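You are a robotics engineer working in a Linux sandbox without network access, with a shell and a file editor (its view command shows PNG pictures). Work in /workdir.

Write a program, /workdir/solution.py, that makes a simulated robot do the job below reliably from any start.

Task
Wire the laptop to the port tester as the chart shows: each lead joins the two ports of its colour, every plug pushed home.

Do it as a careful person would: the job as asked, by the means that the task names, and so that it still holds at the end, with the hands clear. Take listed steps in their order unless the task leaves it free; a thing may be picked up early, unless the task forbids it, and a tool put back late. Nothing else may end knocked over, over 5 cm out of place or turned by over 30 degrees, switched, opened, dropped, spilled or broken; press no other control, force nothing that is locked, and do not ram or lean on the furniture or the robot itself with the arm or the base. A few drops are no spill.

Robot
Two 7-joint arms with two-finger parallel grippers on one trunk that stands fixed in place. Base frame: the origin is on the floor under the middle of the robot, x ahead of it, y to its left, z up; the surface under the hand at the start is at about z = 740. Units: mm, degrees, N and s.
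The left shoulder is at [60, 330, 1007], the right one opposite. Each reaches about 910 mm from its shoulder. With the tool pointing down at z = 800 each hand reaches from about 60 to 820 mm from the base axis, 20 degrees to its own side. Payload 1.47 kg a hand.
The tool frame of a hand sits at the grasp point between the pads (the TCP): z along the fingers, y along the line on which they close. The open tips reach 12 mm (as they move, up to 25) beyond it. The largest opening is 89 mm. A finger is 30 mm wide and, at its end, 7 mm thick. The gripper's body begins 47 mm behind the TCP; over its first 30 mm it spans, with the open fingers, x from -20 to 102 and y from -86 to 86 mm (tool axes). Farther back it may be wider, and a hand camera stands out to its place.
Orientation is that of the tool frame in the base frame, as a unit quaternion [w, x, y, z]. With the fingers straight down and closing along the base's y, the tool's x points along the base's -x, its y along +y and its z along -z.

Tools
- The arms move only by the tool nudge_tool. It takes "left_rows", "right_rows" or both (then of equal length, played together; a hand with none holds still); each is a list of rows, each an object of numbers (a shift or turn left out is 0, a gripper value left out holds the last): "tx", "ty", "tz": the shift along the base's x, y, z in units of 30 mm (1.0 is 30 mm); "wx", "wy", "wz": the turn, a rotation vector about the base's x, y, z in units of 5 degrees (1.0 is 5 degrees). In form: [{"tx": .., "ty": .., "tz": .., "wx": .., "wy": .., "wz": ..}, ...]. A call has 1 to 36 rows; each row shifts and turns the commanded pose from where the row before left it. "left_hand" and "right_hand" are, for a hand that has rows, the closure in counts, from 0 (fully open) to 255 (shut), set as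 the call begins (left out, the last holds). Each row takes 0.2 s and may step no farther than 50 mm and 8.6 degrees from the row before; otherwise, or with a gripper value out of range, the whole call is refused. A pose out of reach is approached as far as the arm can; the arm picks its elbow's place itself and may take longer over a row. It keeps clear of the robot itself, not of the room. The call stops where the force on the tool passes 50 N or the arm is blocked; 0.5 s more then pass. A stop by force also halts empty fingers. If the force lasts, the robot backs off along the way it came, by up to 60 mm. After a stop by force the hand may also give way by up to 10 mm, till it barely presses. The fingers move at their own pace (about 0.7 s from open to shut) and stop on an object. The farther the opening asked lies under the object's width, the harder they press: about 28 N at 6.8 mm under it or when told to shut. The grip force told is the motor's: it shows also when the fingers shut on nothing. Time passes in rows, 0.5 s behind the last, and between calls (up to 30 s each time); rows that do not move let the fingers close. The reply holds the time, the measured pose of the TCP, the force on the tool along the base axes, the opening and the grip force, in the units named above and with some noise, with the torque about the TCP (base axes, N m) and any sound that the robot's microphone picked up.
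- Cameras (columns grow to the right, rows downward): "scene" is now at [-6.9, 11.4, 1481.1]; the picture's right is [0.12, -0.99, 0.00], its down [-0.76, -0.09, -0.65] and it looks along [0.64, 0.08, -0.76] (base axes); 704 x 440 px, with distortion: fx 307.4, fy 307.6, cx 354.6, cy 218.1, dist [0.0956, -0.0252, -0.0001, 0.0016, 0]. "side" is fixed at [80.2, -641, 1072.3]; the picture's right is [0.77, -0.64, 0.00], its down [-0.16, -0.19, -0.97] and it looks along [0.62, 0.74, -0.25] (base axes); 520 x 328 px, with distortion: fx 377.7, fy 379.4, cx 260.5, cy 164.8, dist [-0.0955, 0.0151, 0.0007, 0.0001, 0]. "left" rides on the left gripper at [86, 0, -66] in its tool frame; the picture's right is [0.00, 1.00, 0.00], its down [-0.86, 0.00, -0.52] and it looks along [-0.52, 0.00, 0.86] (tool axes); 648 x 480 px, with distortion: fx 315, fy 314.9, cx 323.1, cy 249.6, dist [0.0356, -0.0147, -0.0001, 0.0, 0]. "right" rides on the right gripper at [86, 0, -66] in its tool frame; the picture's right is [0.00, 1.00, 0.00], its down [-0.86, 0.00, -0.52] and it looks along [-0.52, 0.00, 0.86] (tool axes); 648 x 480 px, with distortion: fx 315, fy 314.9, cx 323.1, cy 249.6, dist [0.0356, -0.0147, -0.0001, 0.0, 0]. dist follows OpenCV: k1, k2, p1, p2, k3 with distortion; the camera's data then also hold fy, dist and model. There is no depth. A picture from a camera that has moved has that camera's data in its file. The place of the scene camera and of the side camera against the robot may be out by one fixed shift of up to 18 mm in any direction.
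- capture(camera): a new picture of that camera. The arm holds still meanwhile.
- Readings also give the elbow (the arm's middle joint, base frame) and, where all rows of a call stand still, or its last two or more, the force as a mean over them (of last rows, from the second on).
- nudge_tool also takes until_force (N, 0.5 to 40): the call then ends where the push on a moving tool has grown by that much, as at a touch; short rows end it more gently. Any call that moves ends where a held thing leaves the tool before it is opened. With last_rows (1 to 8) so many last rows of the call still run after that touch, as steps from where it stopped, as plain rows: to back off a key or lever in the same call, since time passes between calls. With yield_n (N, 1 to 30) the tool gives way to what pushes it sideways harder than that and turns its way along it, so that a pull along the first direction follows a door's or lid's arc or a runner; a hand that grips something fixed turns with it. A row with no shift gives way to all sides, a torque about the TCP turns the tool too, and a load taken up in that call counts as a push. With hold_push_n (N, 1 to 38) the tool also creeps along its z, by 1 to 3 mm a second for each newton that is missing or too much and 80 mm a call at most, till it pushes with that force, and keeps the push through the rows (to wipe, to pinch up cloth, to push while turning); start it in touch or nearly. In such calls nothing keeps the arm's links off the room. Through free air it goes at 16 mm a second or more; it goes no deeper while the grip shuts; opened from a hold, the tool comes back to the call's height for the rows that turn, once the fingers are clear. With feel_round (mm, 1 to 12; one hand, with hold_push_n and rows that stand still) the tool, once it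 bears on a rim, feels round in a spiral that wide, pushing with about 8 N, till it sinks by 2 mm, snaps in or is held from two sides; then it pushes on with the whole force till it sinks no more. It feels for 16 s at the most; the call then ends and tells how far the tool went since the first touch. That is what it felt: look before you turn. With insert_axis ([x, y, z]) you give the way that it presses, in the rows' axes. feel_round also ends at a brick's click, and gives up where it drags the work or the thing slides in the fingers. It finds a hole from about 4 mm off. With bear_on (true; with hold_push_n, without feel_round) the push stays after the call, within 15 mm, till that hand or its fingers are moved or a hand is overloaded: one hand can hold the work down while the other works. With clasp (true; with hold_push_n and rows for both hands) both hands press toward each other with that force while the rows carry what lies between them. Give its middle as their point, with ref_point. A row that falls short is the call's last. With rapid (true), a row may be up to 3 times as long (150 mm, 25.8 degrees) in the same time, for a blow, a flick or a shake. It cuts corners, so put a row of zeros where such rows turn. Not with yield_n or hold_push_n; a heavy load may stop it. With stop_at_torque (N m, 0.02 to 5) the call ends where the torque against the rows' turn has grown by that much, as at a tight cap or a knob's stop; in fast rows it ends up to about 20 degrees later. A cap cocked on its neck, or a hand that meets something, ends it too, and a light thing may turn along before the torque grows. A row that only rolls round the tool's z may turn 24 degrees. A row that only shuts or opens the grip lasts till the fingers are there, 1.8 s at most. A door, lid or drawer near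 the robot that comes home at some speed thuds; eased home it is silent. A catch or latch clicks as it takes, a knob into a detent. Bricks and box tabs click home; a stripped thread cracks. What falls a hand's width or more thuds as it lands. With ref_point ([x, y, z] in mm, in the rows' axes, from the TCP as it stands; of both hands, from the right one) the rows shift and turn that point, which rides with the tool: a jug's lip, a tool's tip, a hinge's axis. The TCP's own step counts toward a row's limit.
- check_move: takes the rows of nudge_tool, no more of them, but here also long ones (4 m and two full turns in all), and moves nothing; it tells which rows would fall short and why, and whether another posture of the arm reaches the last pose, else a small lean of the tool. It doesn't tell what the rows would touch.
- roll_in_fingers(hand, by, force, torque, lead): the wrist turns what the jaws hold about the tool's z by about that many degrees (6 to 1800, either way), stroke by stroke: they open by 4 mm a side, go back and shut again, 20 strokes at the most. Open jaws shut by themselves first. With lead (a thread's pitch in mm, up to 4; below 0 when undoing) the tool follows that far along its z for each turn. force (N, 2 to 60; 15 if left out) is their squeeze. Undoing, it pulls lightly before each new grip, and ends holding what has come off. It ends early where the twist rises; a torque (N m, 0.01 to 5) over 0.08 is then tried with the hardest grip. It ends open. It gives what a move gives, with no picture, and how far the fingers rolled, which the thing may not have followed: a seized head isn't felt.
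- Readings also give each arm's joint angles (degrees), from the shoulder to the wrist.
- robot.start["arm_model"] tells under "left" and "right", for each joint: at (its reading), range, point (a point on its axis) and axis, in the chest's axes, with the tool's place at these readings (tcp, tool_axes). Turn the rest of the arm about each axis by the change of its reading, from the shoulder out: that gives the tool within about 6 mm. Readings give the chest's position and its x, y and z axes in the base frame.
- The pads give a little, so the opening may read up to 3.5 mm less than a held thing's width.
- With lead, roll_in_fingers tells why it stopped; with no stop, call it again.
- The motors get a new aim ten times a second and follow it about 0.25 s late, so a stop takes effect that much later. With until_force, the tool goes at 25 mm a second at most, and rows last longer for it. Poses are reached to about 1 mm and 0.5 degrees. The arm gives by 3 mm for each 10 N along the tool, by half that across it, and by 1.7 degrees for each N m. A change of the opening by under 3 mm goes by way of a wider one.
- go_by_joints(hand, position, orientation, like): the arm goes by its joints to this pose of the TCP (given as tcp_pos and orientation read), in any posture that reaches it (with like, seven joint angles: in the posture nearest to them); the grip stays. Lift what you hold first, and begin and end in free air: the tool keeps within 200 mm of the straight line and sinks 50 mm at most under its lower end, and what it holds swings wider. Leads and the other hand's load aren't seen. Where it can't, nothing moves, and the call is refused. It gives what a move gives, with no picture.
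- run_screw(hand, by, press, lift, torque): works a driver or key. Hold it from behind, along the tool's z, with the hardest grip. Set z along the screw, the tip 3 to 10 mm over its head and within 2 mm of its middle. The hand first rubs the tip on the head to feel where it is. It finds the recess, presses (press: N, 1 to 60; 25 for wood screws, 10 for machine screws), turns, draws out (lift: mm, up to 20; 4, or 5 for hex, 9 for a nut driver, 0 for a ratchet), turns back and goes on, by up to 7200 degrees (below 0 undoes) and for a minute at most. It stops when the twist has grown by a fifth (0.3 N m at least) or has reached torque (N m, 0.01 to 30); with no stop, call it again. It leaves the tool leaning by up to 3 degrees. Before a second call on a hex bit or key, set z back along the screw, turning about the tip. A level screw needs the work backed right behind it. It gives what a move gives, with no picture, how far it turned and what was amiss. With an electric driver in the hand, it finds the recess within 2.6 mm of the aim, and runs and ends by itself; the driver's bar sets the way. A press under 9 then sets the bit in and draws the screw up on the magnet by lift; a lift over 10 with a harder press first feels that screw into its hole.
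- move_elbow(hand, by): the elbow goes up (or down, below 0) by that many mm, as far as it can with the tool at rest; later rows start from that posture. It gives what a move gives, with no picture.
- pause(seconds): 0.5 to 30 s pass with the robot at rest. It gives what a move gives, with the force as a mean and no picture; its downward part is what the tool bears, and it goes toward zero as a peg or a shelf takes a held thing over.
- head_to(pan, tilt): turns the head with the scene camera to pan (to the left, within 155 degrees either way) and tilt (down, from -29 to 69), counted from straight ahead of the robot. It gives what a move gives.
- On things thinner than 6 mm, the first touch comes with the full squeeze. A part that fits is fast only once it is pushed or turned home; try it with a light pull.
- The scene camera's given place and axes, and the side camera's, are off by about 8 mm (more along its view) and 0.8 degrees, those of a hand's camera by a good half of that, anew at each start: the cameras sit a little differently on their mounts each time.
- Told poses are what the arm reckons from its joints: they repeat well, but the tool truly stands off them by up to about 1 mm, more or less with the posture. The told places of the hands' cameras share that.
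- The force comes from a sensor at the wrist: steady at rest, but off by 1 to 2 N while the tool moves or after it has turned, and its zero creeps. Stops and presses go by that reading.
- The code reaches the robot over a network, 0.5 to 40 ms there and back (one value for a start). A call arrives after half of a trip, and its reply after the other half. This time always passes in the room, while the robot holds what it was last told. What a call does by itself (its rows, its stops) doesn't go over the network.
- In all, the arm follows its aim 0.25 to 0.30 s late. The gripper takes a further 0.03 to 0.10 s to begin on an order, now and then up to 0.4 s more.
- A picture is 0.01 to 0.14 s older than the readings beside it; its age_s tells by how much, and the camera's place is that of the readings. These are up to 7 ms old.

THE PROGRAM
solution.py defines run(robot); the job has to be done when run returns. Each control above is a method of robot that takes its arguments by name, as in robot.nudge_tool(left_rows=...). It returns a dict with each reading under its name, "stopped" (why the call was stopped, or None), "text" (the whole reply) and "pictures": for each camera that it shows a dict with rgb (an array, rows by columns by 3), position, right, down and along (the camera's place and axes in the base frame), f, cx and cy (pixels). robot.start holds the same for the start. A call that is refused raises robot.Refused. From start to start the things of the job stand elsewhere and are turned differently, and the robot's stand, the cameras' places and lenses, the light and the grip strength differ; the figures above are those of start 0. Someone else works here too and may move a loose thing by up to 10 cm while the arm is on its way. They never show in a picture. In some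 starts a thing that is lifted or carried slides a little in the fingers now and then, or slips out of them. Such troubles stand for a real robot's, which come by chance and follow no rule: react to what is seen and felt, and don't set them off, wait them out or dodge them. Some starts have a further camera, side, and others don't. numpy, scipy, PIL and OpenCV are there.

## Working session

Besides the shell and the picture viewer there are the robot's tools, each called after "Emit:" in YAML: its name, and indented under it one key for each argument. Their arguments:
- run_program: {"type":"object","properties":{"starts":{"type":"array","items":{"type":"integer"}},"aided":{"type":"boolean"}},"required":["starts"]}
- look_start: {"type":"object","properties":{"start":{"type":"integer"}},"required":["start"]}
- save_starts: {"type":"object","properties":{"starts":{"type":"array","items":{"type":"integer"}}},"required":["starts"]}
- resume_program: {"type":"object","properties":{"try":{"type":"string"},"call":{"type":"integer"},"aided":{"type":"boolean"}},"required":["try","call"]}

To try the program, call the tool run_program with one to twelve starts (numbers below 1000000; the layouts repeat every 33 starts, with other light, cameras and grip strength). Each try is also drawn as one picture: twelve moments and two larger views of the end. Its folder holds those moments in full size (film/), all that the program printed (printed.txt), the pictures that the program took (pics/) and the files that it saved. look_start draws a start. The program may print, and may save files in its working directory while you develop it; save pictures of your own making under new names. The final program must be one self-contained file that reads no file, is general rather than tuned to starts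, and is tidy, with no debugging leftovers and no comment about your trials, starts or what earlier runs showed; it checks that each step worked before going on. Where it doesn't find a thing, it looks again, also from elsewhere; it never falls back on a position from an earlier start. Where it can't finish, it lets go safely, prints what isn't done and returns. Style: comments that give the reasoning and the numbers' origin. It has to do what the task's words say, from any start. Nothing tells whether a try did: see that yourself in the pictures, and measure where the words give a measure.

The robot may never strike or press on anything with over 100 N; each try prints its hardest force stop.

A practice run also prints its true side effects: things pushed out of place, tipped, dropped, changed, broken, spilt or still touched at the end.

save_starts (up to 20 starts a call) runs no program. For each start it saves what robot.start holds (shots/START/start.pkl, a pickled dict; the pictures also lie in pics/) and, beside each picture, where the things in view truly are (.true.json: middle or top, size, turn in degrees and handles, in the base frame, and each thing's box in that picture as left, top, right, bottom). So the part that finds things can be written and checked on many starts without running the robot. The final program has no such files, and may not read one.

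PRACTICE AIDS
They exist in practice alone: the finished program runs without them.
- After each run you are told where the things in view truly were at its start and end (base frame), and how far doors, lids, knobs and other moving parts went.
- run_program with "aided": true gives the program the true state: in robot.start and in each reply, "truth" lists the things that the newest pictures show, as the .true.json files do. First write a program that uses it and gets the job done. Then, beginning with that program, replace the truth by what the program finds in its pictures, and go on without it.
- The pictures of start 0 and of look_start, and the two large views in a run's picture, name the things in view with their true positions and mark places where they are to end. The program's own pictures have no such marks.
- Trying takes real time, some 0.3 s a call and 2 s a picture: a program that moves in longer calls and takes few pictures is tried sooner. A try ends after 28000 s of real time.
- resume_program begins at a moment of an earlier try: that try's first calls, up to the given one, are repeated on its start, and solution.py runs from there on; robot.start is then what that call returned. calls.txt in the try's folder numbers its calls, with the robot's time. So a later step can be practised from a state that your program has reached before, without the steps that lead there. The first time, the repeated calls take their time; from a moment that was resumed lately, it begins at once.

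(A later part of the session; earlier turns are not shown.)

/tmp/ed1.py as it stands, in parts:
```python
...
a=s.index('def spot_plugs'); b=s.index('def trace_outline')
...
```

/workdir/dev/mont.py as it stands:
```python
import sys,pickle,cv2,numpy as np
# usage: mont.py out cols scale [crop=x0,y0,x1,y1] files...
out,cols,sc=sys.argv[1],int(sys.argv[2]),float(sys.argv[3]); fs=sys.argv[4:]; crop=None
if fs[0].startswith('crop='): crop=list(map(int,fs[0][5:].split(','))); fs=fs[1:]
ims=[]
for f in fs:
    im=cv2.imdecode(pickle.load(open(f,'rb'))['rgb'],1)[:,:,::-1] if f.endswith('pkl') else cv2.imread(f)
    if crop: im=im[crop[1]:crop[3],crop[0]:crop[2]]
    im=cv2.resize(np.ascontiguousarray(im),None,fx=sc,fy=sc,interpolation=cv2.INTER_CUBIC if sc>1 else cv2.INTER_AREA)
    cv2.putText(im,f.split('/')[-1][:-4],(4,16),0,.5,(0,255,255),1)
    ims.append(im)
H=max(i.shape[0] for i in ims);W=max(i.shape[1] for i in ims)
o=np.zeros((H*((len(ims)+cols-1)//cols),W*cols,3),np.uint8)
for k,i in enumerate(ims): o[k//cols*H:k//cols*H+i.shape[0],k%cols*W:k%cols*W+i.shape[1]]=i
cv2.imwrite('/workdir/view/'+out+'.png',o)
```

View /workdir/view/a.png

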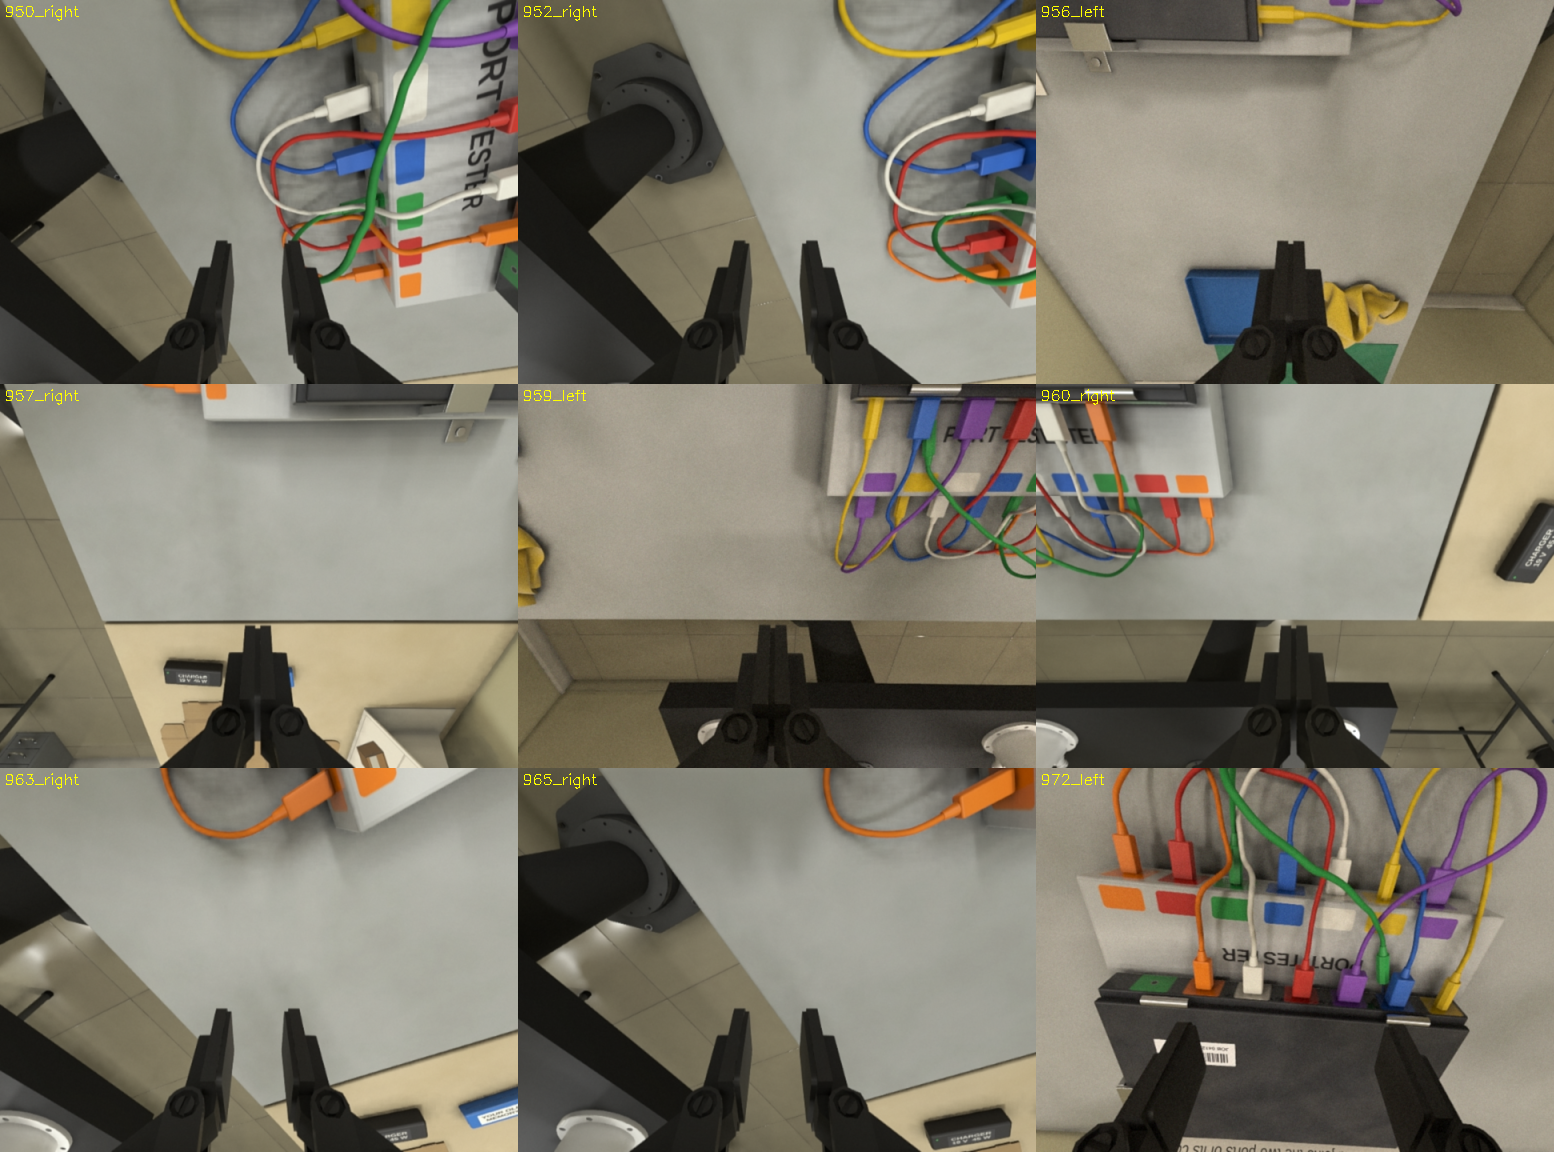

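```bash
cd /workdir && p=runs/034_start149/pics; sed -n 186,400p runs/034_start149/calls.txt | awk '{printf "%s:%s%s ", $1,$2,substr($4,1,1)}' | cut -c1-3000; python dev/mont.py a 4 0.6 $p/{240_left,241_right,246_right,252_right,262_left,263_right,267_right,269_right,279_left,280_right,286_left,297_left,305_left,306_right,311_right,318_right}.png
```

```text
186:381.3c 187:383.5n 188:386.4n 189:387.1n 190:388.5n 191:396.1n 192:402.5n 193:407.3n 194:409.1n 195:409.1c 196:410.1n 197:412.2n 198:415.0n 199:415.8n 200:416.9n 201:418.5n 202:424.3n 203:424.3c 204:425.0c 205:429.0n 206:432.7n 207:432.8c 208:434.3n 209:434.4c 210:436.6n 211:439.5n 212:440.2n 213:441.6n 214:446.0n 215:446.0c 216:447.2n 217:448.7n 218:449.5n 219:457.2n 220:458.0n 221:459.2n 222:460.5n 223:466.3n 224:466.3c 225:467.0c 226:470.6n 227:472.6n 228:472.6c 229:474.2n 230:474.2c 231:476.3n 232:479.2n 233:480.0n 234:481.3n 235:485.8n 236:487.6n 237:488.8n 238:490.3n 239:493.5n 240:493.5c 241:494.2c 242:497.8n 243:501.2n 244:501.2c 245:502.8n 246:502.8c 247:505.2n 248:508.2n 249:509.0n 250:510.3n 251:518.2n 252:519.1n 253:522.7n 254:527.1n 255:528.4n 256:528.5c 257:529.5n 258:531.9n 259:534.6n 260:535.4n 261:536.5n 262:538.0n 263:543.8n 264:543.8c 265:544.6c 266:548.2n 267:550.8n 268:550.8c 269:552.4n 270:552.4c 271:554.6n 272:557.5n 273:558.3n 274:559.9n 275:566.2n 276:566.3c 277:567.3n 278:569.3n 279:572.6n 280:573.4n 281:574.5n 282:576.1n 283:581.9n 284:581.9c 285:582.5c 286:585.7n 287:587.9n 288:587.9c 289:589.5n 290:589.5c 291:592.0n 292:594.9n 293:595.6n 294:597.0n 295:601.0n 296:602.8n 297:604.0n 298:605.6n 299:608.5n 300:608.5c 301:609.0c 302:612.2n 303:615.4n 304:615.4c 305:616.9n 306:617.0c 307:619.3n 308:622.1n 309:622.9n 310:624.3n 311:632.1n 312:633.3n 313:638.9n 314:643.6n 315:645.0n 316:645.0c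 317:646.0n 318:648.7n 319:651.3n 320:652.1n 321:653.5n 322:654.8n 323:660.6n 324:660.6c 325:661.0c 326:664.4n 327:667.4n 328:667.4c 329:669.0n 330:669.0c 331:671.2n 332:674.1n 333:674.9n 334:676.2n 335:681.6n 336:681.6c 337:682.8n 338:685.4n 339:687.5n 340:692.0n 341:693.3n 342:696.5n 343:698.4n 344:702.4n 345:703.1n 346:704.7n 347:704.7c 348:705.8n 349:708.8n 350:711.1n 351:714.8n 352:716.4n 353:719.9n 354:721.9n 355:725.1n 356:725.9n 357:727.4n 358:735.3n 359:736.9n 360:738.6n 361:739.8n 362:741.4n 363:744.6n 364:744.6c 365:745.1c 366:748.5n 367:750.7n 368:750.7c 369:752.2n 370:752.3c 371:754.7n 372:757.4n 373:758.1n 374:759.5n 375:765.7n 376:765.7c 377:766.7n 378:769.4n 379:772.0n 380:772.8n 381:774.0n 382:775.5n 383:781.3n 384:781.3c 385:781.6c 386:784.8n 387:786.8n 388:786.8c 389:788.4n 390:788.4c 391:790.6n 392:793.5n 393:794.2n 394:795.8n 395:803.6n 396:805.4n 397:809.8n 398:814.7n 399:816.5n 400:816.5c 
```

View /workdir/view/a.png

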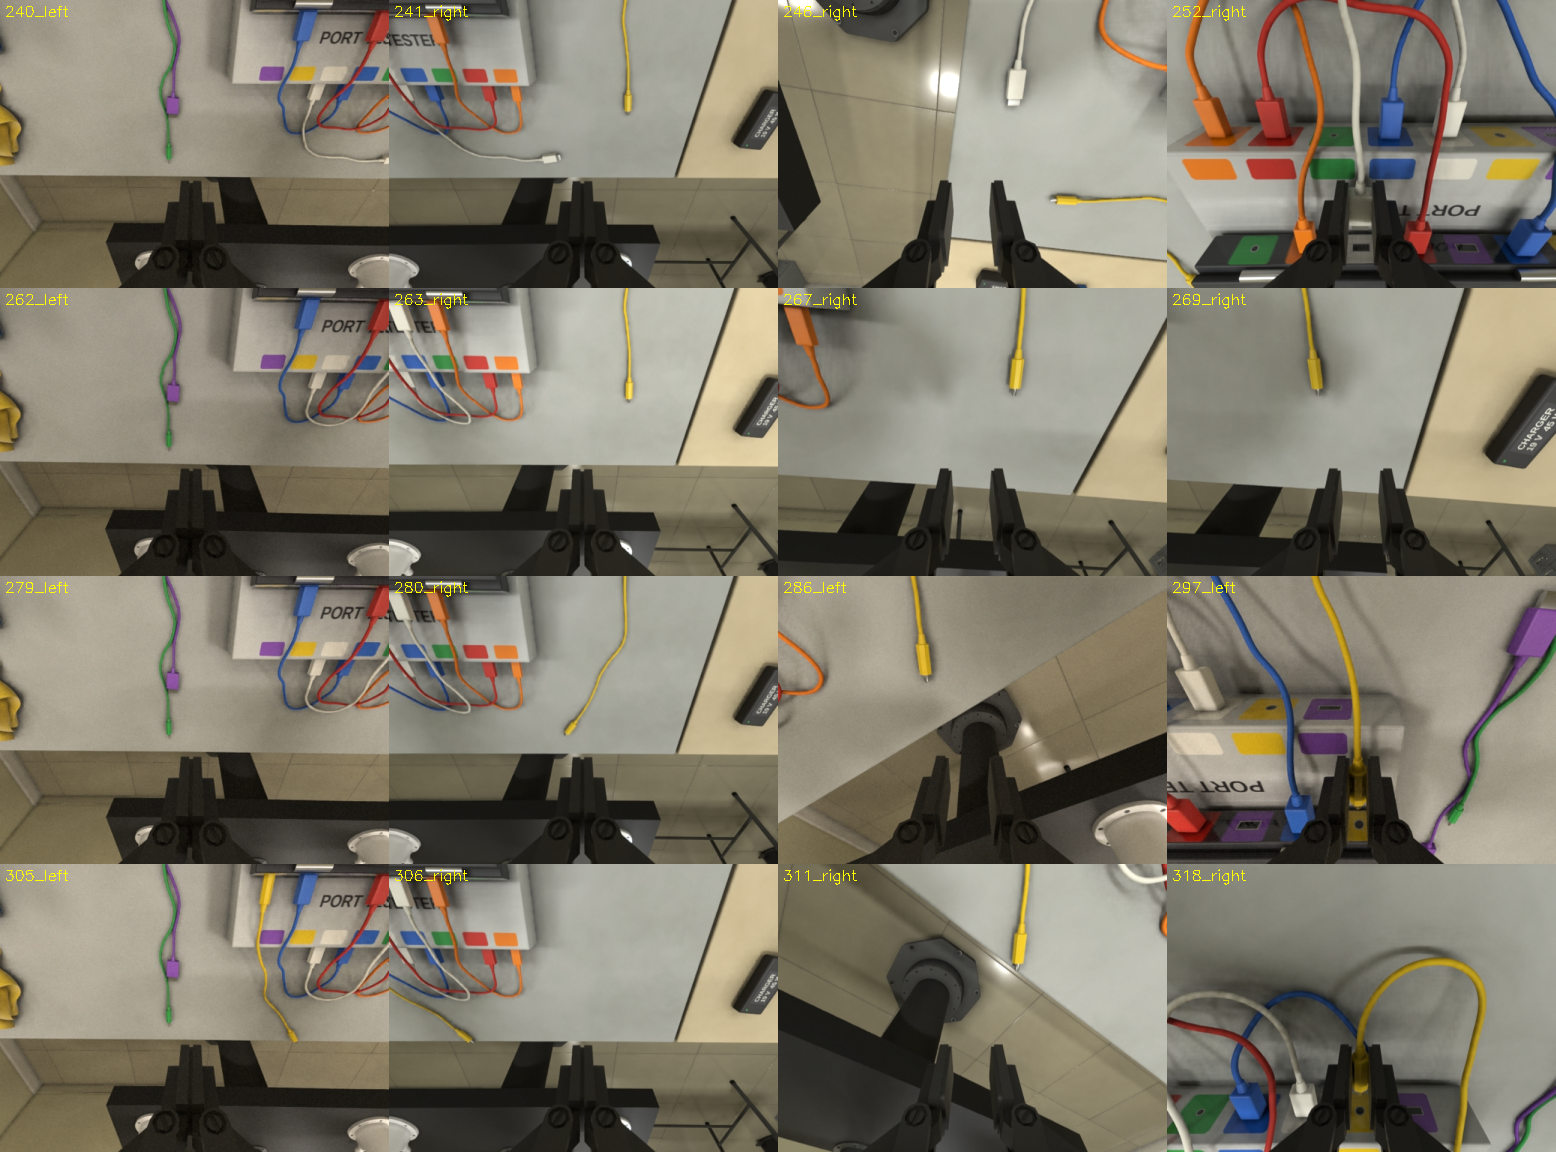

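```bash
cd /workdir && p=runs/034_start149/pics; python dev/mont.py a 4 0.6 $p/{326_left,333_left,343_left,344_right,349_right,360_right,369_left,370_right,373_right,375_right,381_right,393_right,411_left,412_right,424_left,432_left}.png
```

```text
(no output)
```

View /workdir/view/a.png

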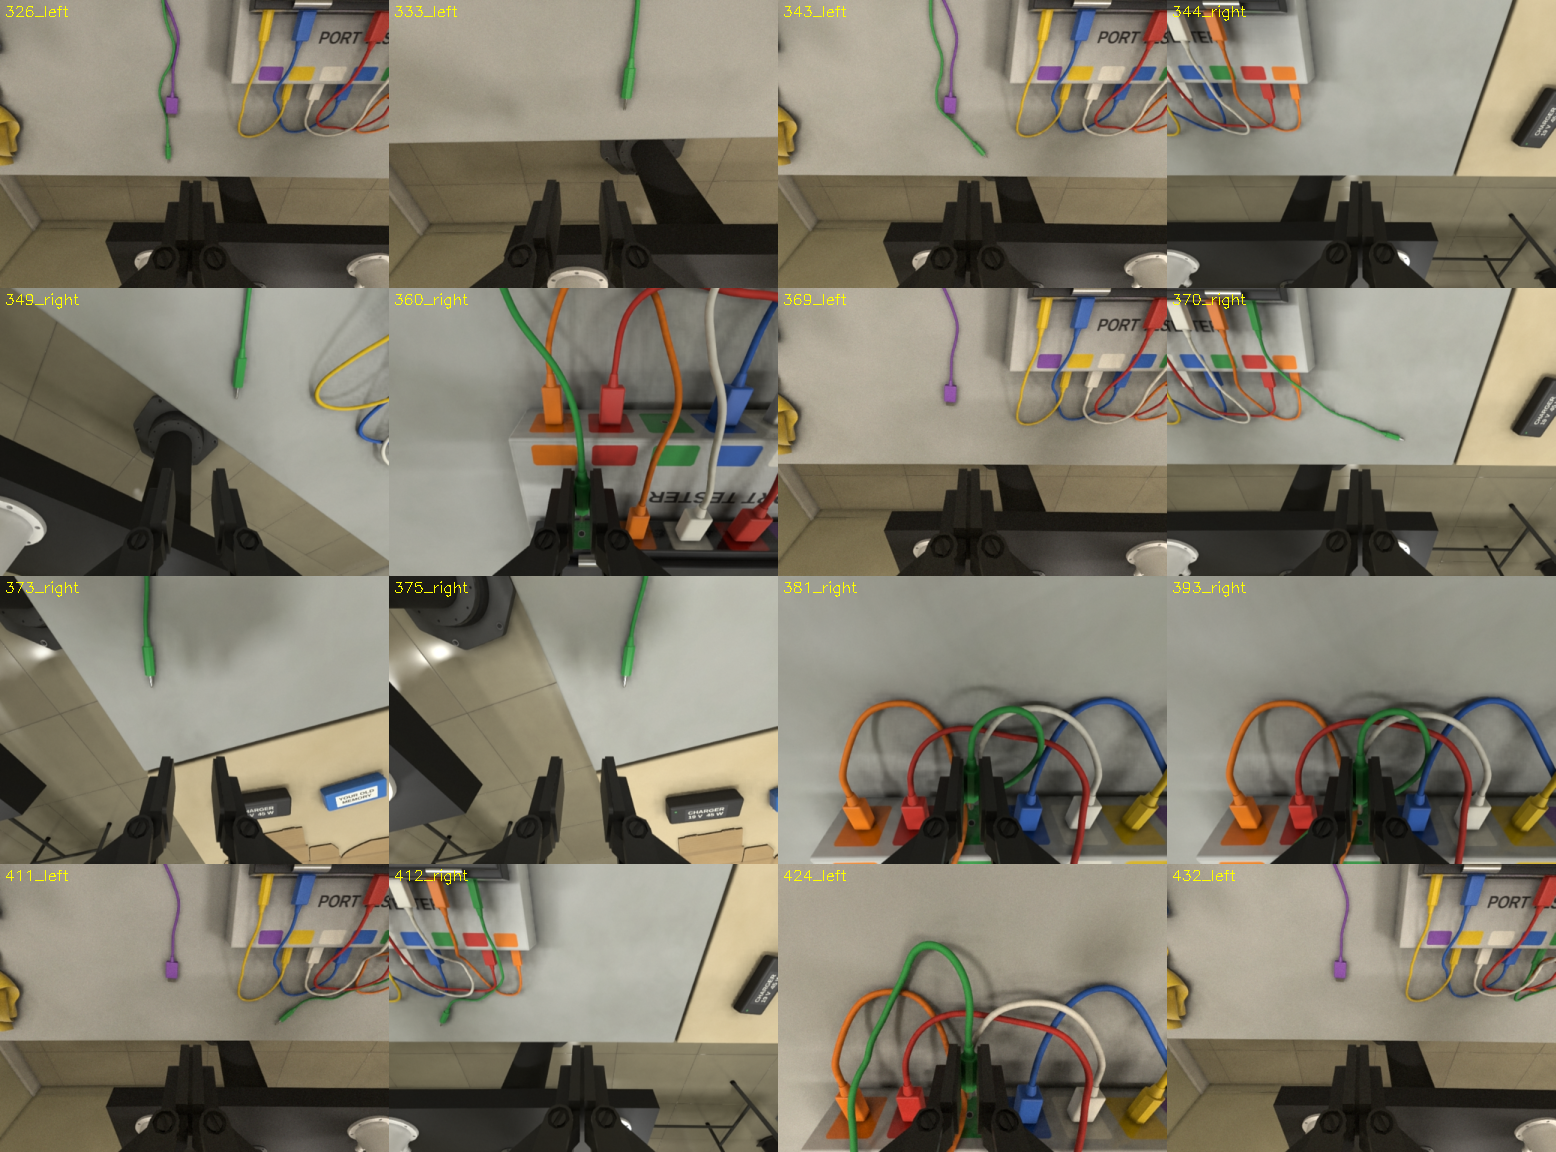

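```bash
cd /workdir && p=runs/034_start149/pics; ls $p/*.png | sed 's/.*\///' | tr '\n' ' ' | cut -c1500-3200; python dev/mont.py a 4 0.6 $p/{433_right,449_left,459_right,471_left,480_left,482_left,485_right,488_right,492_right,496_right,499_right,502_right,514_left,516_left,519_right,525_right}.png
```

```text
5_left.png 496_right.png 498_left.png 499_right.png 501_left.png 502_right.png 514_left.png 516_left.png 519_right.png 521_left.png 522_right.png 524_left.png 525_right.png 528_right.png 530_right.png 534_left.png 535_right.png 537_left.png 538_right.png 541_right.png 544_right.png 548_left.png 549_right.png 551_left.png 552_right.png 555_right.png 557_right.png 562_left.png 563_right.png 565_left.png 566_right.png 569_right.png 571_right.png 575_left.png 576_right.png 578_left.png 579_right.png 583_left.png 585_left.png 589_left.png 590_right.png 592_left.png 593_right.png 596_right.png 598_right.png 602_left.png 603_right.png 605_left.png 606_right.png 609_right.png 611_right.png 617_left.png 618_right.png 620_left.png 621_right.png 624_right.png 626_right.png 630_left.png 631_right.png 633_left.png 634_right.png 637_right.png 639_right.png 643_left.png 644_right.png 646_left.png 647_right.png 651_left.png 653_left.png 658_left.png 659_right.png 661_left.png 662_right.png 665_right.png 667_right.png 671_left.png 672_right.png 674_left.png 675_right.png 678_right.png 680_right.png 685_left.png 686_right.png 688_left.png 689_right.png 693_left.png 695_left.png 699_left.png 700_right.png 702_left.png 703_right.png 706_right.png 708_right.png 712_left.png 713_right.png 715_left.png 716_right.png 719_right.png 721_right.png 725_left.png 726_right.png 728_left.png 729_right.png 732_right.png 734_right.png 740_left.png 741_right.png 743_left.png 744_right.png 747_right.png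 749_right.png 753_left.png 754_right.png 756_left.png 757_right.png 760_left.png 762_left.png 766_left.png 767_right.png 769_left.png 770_right.png 773_left.png 775_left.png 780_left.png 781_right.png 784_lef
```

View /workdir/view/a.png

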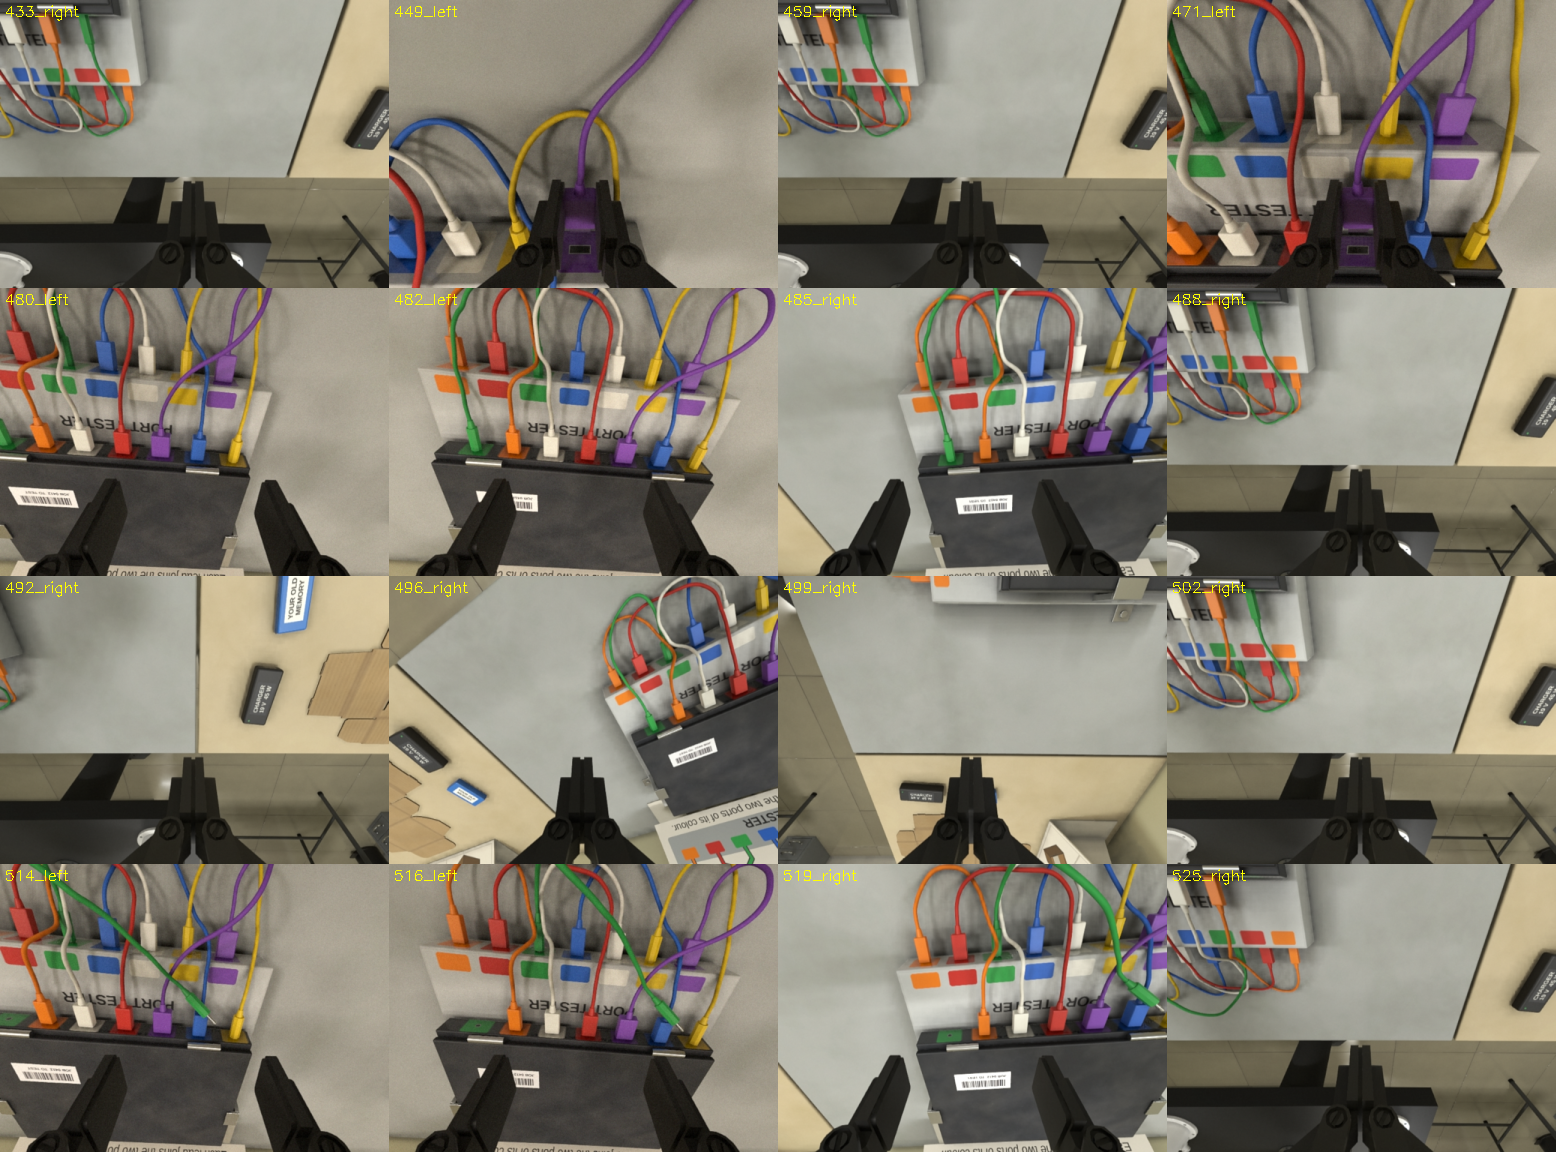

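```bash
cd /workdir && cat src/d_plug.py; cat dev/insp2.py; cat dev/lib.py
```

```text
# ----------------------------------------------------------------------------------------------
# Finding and measuring plugs
# ----------------------------------------------------------------------------------------------

class Plug:
    """A plug's pose: the middle of its body, the heading of its tip, the tip's rise, its roll."""

    def __init__(self, colour, pose, quality=0.0):
        self.colour, self.kind = colour, KINDS[colour]
        self.pose = np.array(pose, float)
        self.middle = self.pose[:3]
        self.heading, self.rise, self.roll = self.pose[3:]
        self.axes = turn("ZYX", (self.heading, -self.rise, self.roll))
        self.quality = quality

    def at(self, points):
        return self.middle + np.asarray(points, float) @ self.axes.T

    def along(self, distances):
        return self.middle + np.multiply.outer(distances, self.axes[:, 0])

    @property
    def tip(self):
        return self.along(self.kind.length / 2 + self.kind.tip)

    def outline(self):
        """The corners, in its own frame, of what shows in its colour.

        Of a white plug only the top is brighter than the table. A round one is an eight-sided prism.
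        """
        kind = self.kind
        if kind.round:
            section = [toward(22.5 + 45 * i)[:2] * kind.width / 2 / np.cos(np.pi / 8) for i in range(8)]
        else:
            levels = (1,) if kind.hue is None else (-1, 1)
            section = [(y * kind.width / 2, z * kind.height / 2) for y in (-1, 1) for z in levels]
        return np.array([(x * kind.length / 2, y, z) for x in (-1, 1) for y, z in section])


class Plan:
    """A map of a level plane, one cell a millimetre: rows go along x and columns along y."""

    def __init__(self, x_range, y_range):
        self.corner = np.array([x_range[0], y_range[0]], float)
        self.x, self.y = np.meshgrid(np.arange(*x_range), np.arange(*y_range), indexing="ij")

    def pixels(self, view, z):
        return view.project(np.stack([self.x, self.y, np.full(self.x.shape, z)], -1)).astype(np.float32)

    def read(self, layer, points):
        cells = np.asarray(points, float)[..., :2] - self.corner
        return map_coordinates(layer, cells.reshape(-1, 2).T, order=1).reshape(cells.shape[:-1])[()]


def flatten(image, pixels):
    return cv2.remap(image, pixels, None, cv2.INTER_LINEAR)


def disc(diameter):
    return cv2.getStructuringElement(cv2.MORPH_ELLIPSE, (int(diameter) | 1,) * 2)


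def shown_above(kind):
    """How far over a plug's middle its colour shows: of a white one, that is the top."""
    return kind.height / 2 if kind.hue is None else 0.0


@lru_cache(maxsize=None)
def plug_template(kind, heading, reach=36):
    """Weights for a plan: colour on the body and on the cone behind it, none beside or before it."""
    x, y = np.mgrid[-reach:reach + 1, -reach:reach + 1]
    cos, sin, _ = toward(heading)
    ahead, aside = x * cos + y * sin, np.abs(y * cos - x * sin)
    half_length, half_width = kind.length / 2, kind.width / 2
    body = (abs(ahead) < half_length) & (aside < half_width)
    cone = (-ahead > half_length + 3) & (-ahead < half_length + 16) & (aside < 2)
    ring = (abs(ahead) < half_length + 12) & (aside < half_width + 7)
    ring &= ((abs(ahead) > half_length + 3) | (aside > half_width + 2)) & ((ahead > 0) | (aside > 5))
    nose = ring & (ahead > 0) & (aside < 3)
    return (body / body.sum() + 0.2 * (cone / cone.sum() - nose / nose.sum()) - ring / ring.sum()).astype(np.float32)


def spot_lumps(view, colour, plan, floor, usable):
    """Where the colour is thicker than a cable, taking it to lie at the height floor."""
    kind = KINDS[colour]
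    z = floor + kind.height / 2
    like = np.minimum(flatten(view.likeness(colour) * usable, plan.pixels(view, z + shown_above(kind))), 1.0)
    # Blurring by a third of the body's width keeps a plug and thins a cable out. What has over
    # four times a plug's area is a cloth, a tray or some such thing.
    bulk = cv2.GaussianBlur(like, (0, 0), 0.33 * kind.width)
    _, labels = cv2.connectedComponents(np.uint8(cv2.GaussianBlur(like, (0, 0), 7) > 0.3))
    large = (np.bincount(labels.ravel()) > 4 * kind.length * (kind.width + 4))[labels] & (labels > 0)
    bulk[share(large, 15) > 1e-3] = 0
    lumps = []
    while bulk.max() > 0.42 and len(lumps) < 8:
        row, column = np.unravel_index(bulk.argmax(), bulk.shape)
        lumps.append(np.r_[plan.corner + (row, column), z])
        cv2.circle(bulk, (int(column), int(row)), 24, 0, -1)
    return lumps


def match_plug(view, colour, place, usable):
    """The level plug near place that the view bears out best."""
    kind, reach = KINDS[colour], 54
    plan = Plan(*[(round(c) - reach, round(c) + reach + 1) for c in place[:2]])
    like = np.minimum(flatten(view.likeness(colour) * usable, plan.pixels(view, place[2] + shown_above(kind))), 1.0)
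    scores = {heading: cv2.matchTemplate(like, plug_template(kind, heading), cv2.TM_CCORR) for heading in range(0, 360, 6)}
    heading = max(scores, key=lambda h: scores[h].max())
    best = scores[heading]
    cell = np.array(np.unravel_index(best.argmax(), best.shape)) + reach - len(best) // 2
    return Plug(colour, (*(plan.corner + cell), place[2], heading, 0, 0), best.max())


def trace_outline(view, plug, reach):
    """Follow the plug's expected outline and look within reach pixels for where its colour ends.

    Gives the outline's points in the plug's frame, their outward normals in the picture, the edge
    found for each and how much the likeness drops there.
    """
    model = plug.outline()
    uv = view.project(plug.at(model))
    hull = cv2.convexHull(uv.astype(np.float32), returnPoints=False).ravel()
    points, normals = [np.zeros((0, 3))], [np.zeros((0, 2))]
    for i, j in zip(hull, np.roll(hull, -1)):
        side = uv[j] - uv[i]
        count = int(np.linalg.norm(side) / 2.0)
        if count:
            normal = np.array([side[1], -side[0]]) / np.linalg.norm(side)
            # The ends are left out, since the corners are rounded.
            parts = 0.1 + 0.8 * (np.arange(count) + 0.5) / count
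            points.append(model[i] + parts[:, None] * (model[j] - model[i]))
            normals.append(np.tile(normal * np.sign(normal @ (uv[i] - uv.mean(0))), (count, 1)))
    points, normals = np.concatenate(points), np.concatenate(normals)
    uv = view.project(plug.at(points))
    # Where the cone and the cable cross the outline there is no edge.
    tail = view.project(plug.along(-plug.kind.length / 2 - np.arange(0.0, 2 * RELIEF)))
    scale = view.focal[0] / max((plug.middle - view.place) @ view.axes[2], 1.0)
    clear = (np.linalg.norm(uv[:, None] - tail, axis=2).min(1) > 3.8 * scale) & view.shows(uv)
    points, normals, uv = points[clear], normals[clear], uv[clear]

    offsets = np.arange(-reach - 2.0, reach + 2.01, 0.5)
    profiles = sample(view.likeness(plug.colour), uv[:, None] + offsets[:, None] * normals[:, None])
    slopes = -gaussian_filter1d(profiles, 1.0, axis=1, order=1)
    best = np.argmax(slopes * np.exp(-0.5 * (offsets / reach) ** 2) * (abs(offsets) <= reach), axis=1)
    places = offsets[0] + 0.5 * np.array([peak(slope, i) for slope, i in zip(slopes, best)])
    rows = np.arange(len(best))
    drop = profiles[rows, np.maximum(best - 4, 0)] - profiles[rows, np.minimum(best + 4, len(offsets) - 1)]
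    return points, normals, uv + places[:, None] * normals, drop


def fit_plug(views, plug, freedom, reaches=(7.0, 4.0, 2.5)):
    """Lay the plug's outline on the edges in the views. freedom: how far each number may be off.

    The result's quality is the share of the outline that lies within a pixel of a clear edge.
    """
    prior, freedom = plug.pose, np.maximum(freedom, 1e-3)
    state = np.zeros(7)  # the pose's change in units of freedom, and how much blur swells the outline

    def misfit(state):
        moved = Plug(plug.colour, prior + state[:6] * freedom)
        return [((view.project(moved.at(points)) - edges) * normals).sum(1) + 0.3 * state[6]
                for view, (points, normals, edges, _) in zip(views, traces)]

    def cost(state):
        errors = np.concatenate(misfit(state))
        # Stray edges count less and less; neighbouring points share their errors, hence the 0.7.
        return np.r_[0.7 * weights * np.sign(errors) * np.sqrt(np.log1p((errors / 0.6) ** 2)), state]

    for reach in reaches:
        traces = [trace_outline(view, plug, reach) for view in views]
        weights = np.clip((np.concatenate([trace[3] for trace in traces]) - 0.15) / 0.25, 0, 1)
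        state = least_squares(cost, state, xtol=1e-3, ftol=1e-3, max_nfev=15).x
        plug = Plug(plug.colour, prior + state[:6] * freedom)
    plug.quality = float(np.sum(weights * (abs(np.concatenate(misfit(state))) < 1.0)) / max(len(weights), 10))
    return plug


def locate_plug(views, colour, lump, usable):
    """The whole pose of a lump in the first view, from two views: its cable may hold a plug up or tilt it."""
    kind = KINDS[colour]
    ray = lump + shown_above(kind) * UP - views[0].place
    middles = lump + np.outer(np.arange(0.0, 106.0, 2.0) / ray[2], ray)
    window = np.mgrid[-20:21, -20:21, 0:1].reshape(3, -1).T + shown_above(kind) * UP
    a, b = (np.minimum(sample(view.likeness(colour), view.project(middles[:, None] + window)), 1) for view in views)
    overlap = np.minimum(a, b).sum(1) / (np.maximum(a, b).sum(1) + 1)
    rough = match_plug(views[0], colour, middles[overlap.argmax()], usable)
    best = Plug(colour, rough.pose)
    for rise, roll in ((0, 0), (-20, 0), (20, 0), (-40, 0), (0, 35), (0, -35), (0, 90)):
        if rough.quality > 0.4 and best.quality < 0.88 and not (roll and kind.round):
            plug = fit_plug(views, Plug(colour, (*rough.pose[:4], rise, roll)), (5, 5, 5, 12, 15, 0 if kind.round else 15))
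            if plug.quality > best.quality + 0.03:
                best = plug
    return best


def rims(kind):
    """Points on three cross edges of the body: front top, rear bottom and rear top (beside the cone).

    They are set in by 0.3 mm, since the edges are rounded.
    """
    length, width, height = kind.length / 2 - 0.3, kind.width / 2, kind.height / 2 - 0.3

    def rim(x, inner, up):
        return [(x, side * y, up * (np.sqrt(width ** 2 - y ** 2) - 0.3 if kind.round else height))
                for y in np.linspace(inner, width - 1, 5) for side in (-1, 1)]

    return np.array([rim(length, 0.5, 1), rim(-length, 3.6, -1), rim(-length, 3.6, 1)])


def steps_at(view, kind, points):
    """How much lighter, and how much more of a plug's colour, the picture gets downward across each rim.

    The logarithm makes a step in the shade count as much as one in the light.
    """
    uv = view.project(points)
    slope = np.gradient(cv2.GaussianBlur(np.log(view.rgb + 12), (0, 0), 0.8), axis=0)
    steps = np.stack([sample(slope[..., channel], uv).mean(-1) for channel in range(3)], -1)
    tint = np.log(cv2.cvtColor(np.float32([[[kind.hue or 0, kind.sat, 1]]]), cv2.COLOR_HSV2RGB)[0, 0])
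    tint -= tint.mean()
    return steps.mean(-1), steps @ tint / max(np.linalg.norm(tint), 1e-6)


def plug_in_port(views, plug):
    """By how many mm a plug stands out of the seat given; None if it isn't there at all."""
    kind, outs = plug.kind, np.arange(-2.0, 14.1, 0.25)
    top = plug.at([(x, y * kind.width, kind.height / 2) for x in range(-12, 3, 2) for y in np.linspace(-0.35, 0.35, 5)])
    # Another lead may hide the plug in one view, but not in all.
    if all(np.mean(sample(view.likeness(plug.colour), view.project(top)) > 0.5) < 0.5 for view in views):
        return None
    score = 0.0
    for view in views:
        light, more = steps_at(view, kind, plug.at(rims(kind) - outs[:, None, None, None] * (1, 0, 0)))
        score += np.sqrt(np.maximum(light[:, 2], 0)) + np.sqrt(np.maximum(more[:, 1], 0))
    # The rear rims are found to 1 mm. The cone and shadows give edges too, so bare metal has to show as well.
    nose = plug.at([(kind.length / 2 - 0.5, y, 1.5) for y in (-1, 0, 1)])
    bare = any(sample(view.likeness(plug.colour), view.project(nose)).mean() < 0.5 for view in views)
    return outs[score.argmax()] if bare and score[outs < 2].max() < 0.75 * score.max() else 0.0


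def plug_in_hand(view, held):
    """How a plug sits in the fingers (hand frame), and by how many mm its front differs from held.

    The fingers hide its sides, but its front edge gives its place across the line of sight, and
    its length in the picture gives its rise.
    """
    kind, frame = held.kind, view.tool_axes @ FLIP
    ray = held.middle - (view.place - view.tcp) @ frame
    across = np.array([-ray[2], 0.0, ray[0]]) / np.hypot(ray[0], ray[2])
    shifts, rises = np.arange(-8.0, 8.1, 0.2), np.arange(-39.0, 30.1, 1.5)
    pivot = np.array([kind.length / 2, 0.0, kind.height / 2])
    fronts = held.at(pivot) + np.outer(shifts, across)
    points = np.array([(rims(kind) - pivot) @ turn("y", -rise).T for rise in rises]) + fronts[:, None, None, None]
    light, more = steps_at(view, kind, view.tcp + points @ frame.T)
    if kind.hue is None:
        # White gets lighter up to its front edge, so that is the first place where it gets darker.
        darker = np.maximum(-light[..., 0], 0)
        earlier = np.maximum.accumulate(np.pad(darker, ((7, 0), (0, 0))), axis=0)[:-7]
        edges, weights, stiffness = (darker - earlier, abs(light[..., 1]), abs(light[..., 2])), (1.5, 0.6, 0.6), 0.008
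    else:
        edges, weights, stiffness = (-more[..., 0], more[..., 1], abs(light[..., 2])), (1.0, 1.0, 0.4), 0.002
    score = np.tensordot(weights, np.sqrt(np.maximum(edges, 0)), 1)
    best = np.argmax(score - 0.0015 * shifts[:, None] ** 2 - stiffness * abs(rises - held.rise))
    i, j = np.unravel_index(best, score.shape)
    return Plug(held.colour, (*(fronts[i] - turn("y", -rises[j]) @ pivot), 0, rises[j], 0), score[i, j]), shifts[i]


exec(open('/workdir/dev/lib.py').read())
import re,json
out=[]
for pat in sys.argv[1:]:
  for d in sorted(glob.glob('runs/'+pat)):
    run=os.path.basename(d); L=open(d+'/log.txt').read().split('\n')
    last=None;pics=[]
    for l in L:
        m=re.match(r'  pic p(\d+)',l)
        if m: pics.append(int(m.group(1)))
        if l.startswith('# inspect'): last=pics[-3:]
    if not last or not os.path.exists(d+'/p%03d.pkl'%last[-1]): continue
    vs=[V(run,i) for i in last]; st=P(run,last[-1])['state']
    rig=Rig(*np.mean([a[2] for a in st['arms']],0))
    for row,c in st['home']:
        s=seated(rig,row,c)
        p=fit_plug(vs,s,(2,2,2,6,6,0),(4.0,2.5))
        dd=p.pose-s.pose
        rear=(p.along(-14)-s.along(-14))
        out.append((run,row,c,*map(float,dd[:5]),p.quality,*map(float,rear)))
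json.dump(out,open('/tmp/insp.json','w'))
for c in KINDS:
  for row in ROWS:
    a=np.array([o[3:] for o in out if o[1]==row and o[2]==c])
    print(c,row,len(a),'med',np.median(a,0),'sd',a.std(0))
for o in out:
    if abs(o[6])>3 or abs(o[10])>1.2: print(o[:3],np.array(o[3:]))
import glob,pickle,sys,os
for _f in sorted(glob.glob('/workdir/src/[a-y]*.py')): exec(compile(open(_f).read(),_f,'exec'))
np.set_printoptions(suppress=True, precision=2, linewidth=200)
def note(*a): print('  #',*[round(float(x),2) if isinstance(x,(float,np.floating)) else x for x in a])
def P(run,i):
    p=pickle.load(open(f"/workdir/runs/{run}/p{i:03d}.pkl","rb"))
    if p["rgb"].ndim<3: p["rgb"]=cv2.imdecode(p["rgb"],1)
    return p
def V(run,i):
    p=P(run,i); v=View(p,p["tcp"],p["opening"],p["mount"],p["cast"]); v.rig=Rig(*p["rig"]) if p["rig"] else None; return v
def draw(view,plugs,r=55,sc=3,like=None):
    c=view.project(plugs[0].middle); 
    M=np.array([[sc,0,-(c[0]-r)*sc],[0,sc,-(c[1]-r)*sc]])
    src=view.picture['rgb'][:,:,::-1] if like is None else cv2.cvtColor((view.likeness(like)*200).astype(np.uint8),cv2.COLOR_GRAY2BGR)
    im=cv2.warpAffine(np.ascontiguousarray(src),M,(int(2*r*sc),int(2*r*sc)),flags=cv2.INTER_CUBIC)
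    for p,col in zip(plugs,[(255,255,0),(255,0,255),(0,0,0)]*3):
        uv=(view.project(p.at(p.outline()))-c+r)*sc
        cv2.polylines(im,[cv2.convexHull((uv*16).astype(np.int32))],True,col,1,cv2.LINE_AA,4)
        t=(view.project(p.tip)-c+r)*sc; cv2.circle(im,tuple(t.astype(int)),2,col,-1)
    cv2.putText(im,'%.2f'%plugs[0].quality,(2,12),0,.4,(0,0,255),1)
    return im
def sheet(ims,cols,name='a'):
    H=max(i.shape[0] for i in ims);W=max(i.shape[1] for i in ims)
    o=np.zeros((H*((len(ims)+cols-1)//cols),W*cols,3),np.uint8)
    for k,i in enumerate(ims): o[k//cols*H:k//cols*H+i.shape[0],k%cols*W:k%cols*W+i.shape[1]]=i
    cv2.imwrite('/workdir/view/'+name+'.png',o)
```

```bash
cd /workdir && p=runs/034_start149/pics; python - <<'E'
import cv2,numpy as np
p='/workdir/runs/034_start149/pics/'
cs=[('480_left',(30,20)),('482_left',(170,40)),('485_right',(280,60)),('514_left',(30,20)),('516_left',(170,40)),('519_right',(280,60))]
ims=[cv2.resize(cv2.imread(p+n+'.png')[y:y+170,x:x+170],None,fx=3,fy=3,interpolation=cv2.INTER_CUBIC) for n,(x,y) in cs]
cv2.imwrite('/workdir/view/a.png',np.vstack([np.hstack(ims[:3]),np.hstack(ims[3:])]))
E
cat $p/480_left.json; cat src/z_debug.py | head -80
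```

```text
{"position": [559.2, 74.6, 985.1], "right": [-0.0896, 0.996, 0.0027], "down": [0.853, 0.0753, 0.5165], "along": [0.5143, 0.0486, -0.8563], "f": 315.0, "cx": 323.1, "cy": 249.6, "fy": 314.9, "dist": [0.0356, -0.0147, -0.0001, 0.0, 0], "model": "radial", "age_s": 0.044}
import pickle, time, os, traceback
np.set_printoptions(suppress=True, precision=2, linewidth=200)
_T0=time.time(); _N=[0]; _C=[0]; _L=open('log.txt','w'); _B=[None]; _J=[None]
def _p(*a): print(*a,file=_L,flush=True)
def note(*a): _p('#',*[round(float(x),2) if isinstance(x,(float,np.floating)) else x for x in a])
import sys
def _why(): return sys.exc_info()[1]
def _state():
    j=_J[0]
    return dict(home=sorted(j.home),twisted={k:bool(v) for k,v in j.twisted.items()},arms=[None if a.rig is None else (a.mount.tolist(),a.cast.tolist(),[*a.rig.origin.tolist(),a.rig.heading]) for a in j.arms],call=_C[0])
def keep(arm,view):
    _N[0]+=1
    pickle.dump(dict(view.picture,rgb=cv2.imencode('.png',view.picture['rgb'])[1],mount=arm.mount,cast=arm.cast,opening=arm.opening,arm=arm.name,tcp=arm.place,rig=None if arm.rig is None else (*arm.rig.origin,arm.rig.heading),truth=_B[0],state=_state(),held=arm.held and (arm.held.colour,arm.held.pose)),open('p%03d.pkl'%_N[0],'wb'))
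    _p('  pic p%03d'%_N[0],arm.name)
    return view
_look=Arm.look
Arm.look=lambda a: keep(a,_look(a))
def trace(arm,off,options):
    r=arm.body.reading
    _p('    >c%d t%.0f r%.0f'%(_C[0],r['clock'],time.time()-_T0),arm.name[0],arm.aim.round(1),'h%.0f'%arm.heading,'e',(arm.place-arm.aim).round(1),off.round(1),'F',arm.read('contact_force'),'w',arm.opening,np.round(arm.read('joint angles')).astype(int),r['text'].split('head pan')[1].partition('\n')[2].replace('\n',' | ').replace('the force on the tool changed by as much as was asked; the commanded pose now lies on the row\'s line, as far along as the tool got','touch')[:400])
class _Count:
    def __init__(s,r): s._r=r
    def __getattr__(s,k):
        v=getattr(s._r,k)
        if k in('start','Refused'): return v
        def f(**kw):
            _C[0]+=1; r=v(**kw)
            if k=='capture': _B[0]=r.get('truth')
            return r
        return f
_RESUME=None; _DROP=0.0; _LEFT=[3]; _RNG=[None]
_play=Body.play
def _dplay(s,routes,**k):
    a=list(routes)[0]; r=routes[a]
    if _RNG[0] is None: _RNG[0]=np.random.default_rng(sum(int(p['rgb'].sum()) for p in s.robot.start['pictures'].values()))
    if _DROP and _LEFT[0] and len(r)>4 and a.holding and _RNG[0].random()<_DROP*len(r)*(0.3 if 'until_force' in k else 1):
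        _LEFT[0]-=1; n=_RNG[0].integers(2,len(r)-1)
        if _play(s,{a:r[:n]},**{x:y for x,y in k.items() if x!='rest'}):
            note('DROP',(a.place-_J[0].rig.origin).round())
            _play(s,{a:r[n-1:n]},opening=a.opening+12,rest=2); _play(s,{a:r[n-1:n]},opening=0,rest=1)
        return False
    return _play(s,routes,**k)
Body.play=_dplay
_ready=Job.get_ready
def _get_ready(j):
    _J[0]=j
    if not _RESUME: return _ready(j)
    for a,(m,c,r) in zip(j.arms,_RESUME['arms']): a.mount,a.cast,a.rig=np.array(m),np.array(c),Rig(*r)
    j.rig=Rig(*np.mean([r for _,_,r in _RESUME['arms']],0)); j.home|=set(map(tuple,_RESUME['home'])); j.twisted=_RESUME['twisted']; _C[0]=_RESUME['call']
Job.get_ready=_get_ready
_run=run
def run(robot):
    try: _run(_Count(robot))
    except Exception: _p(traceback.format_exc()); raise
```

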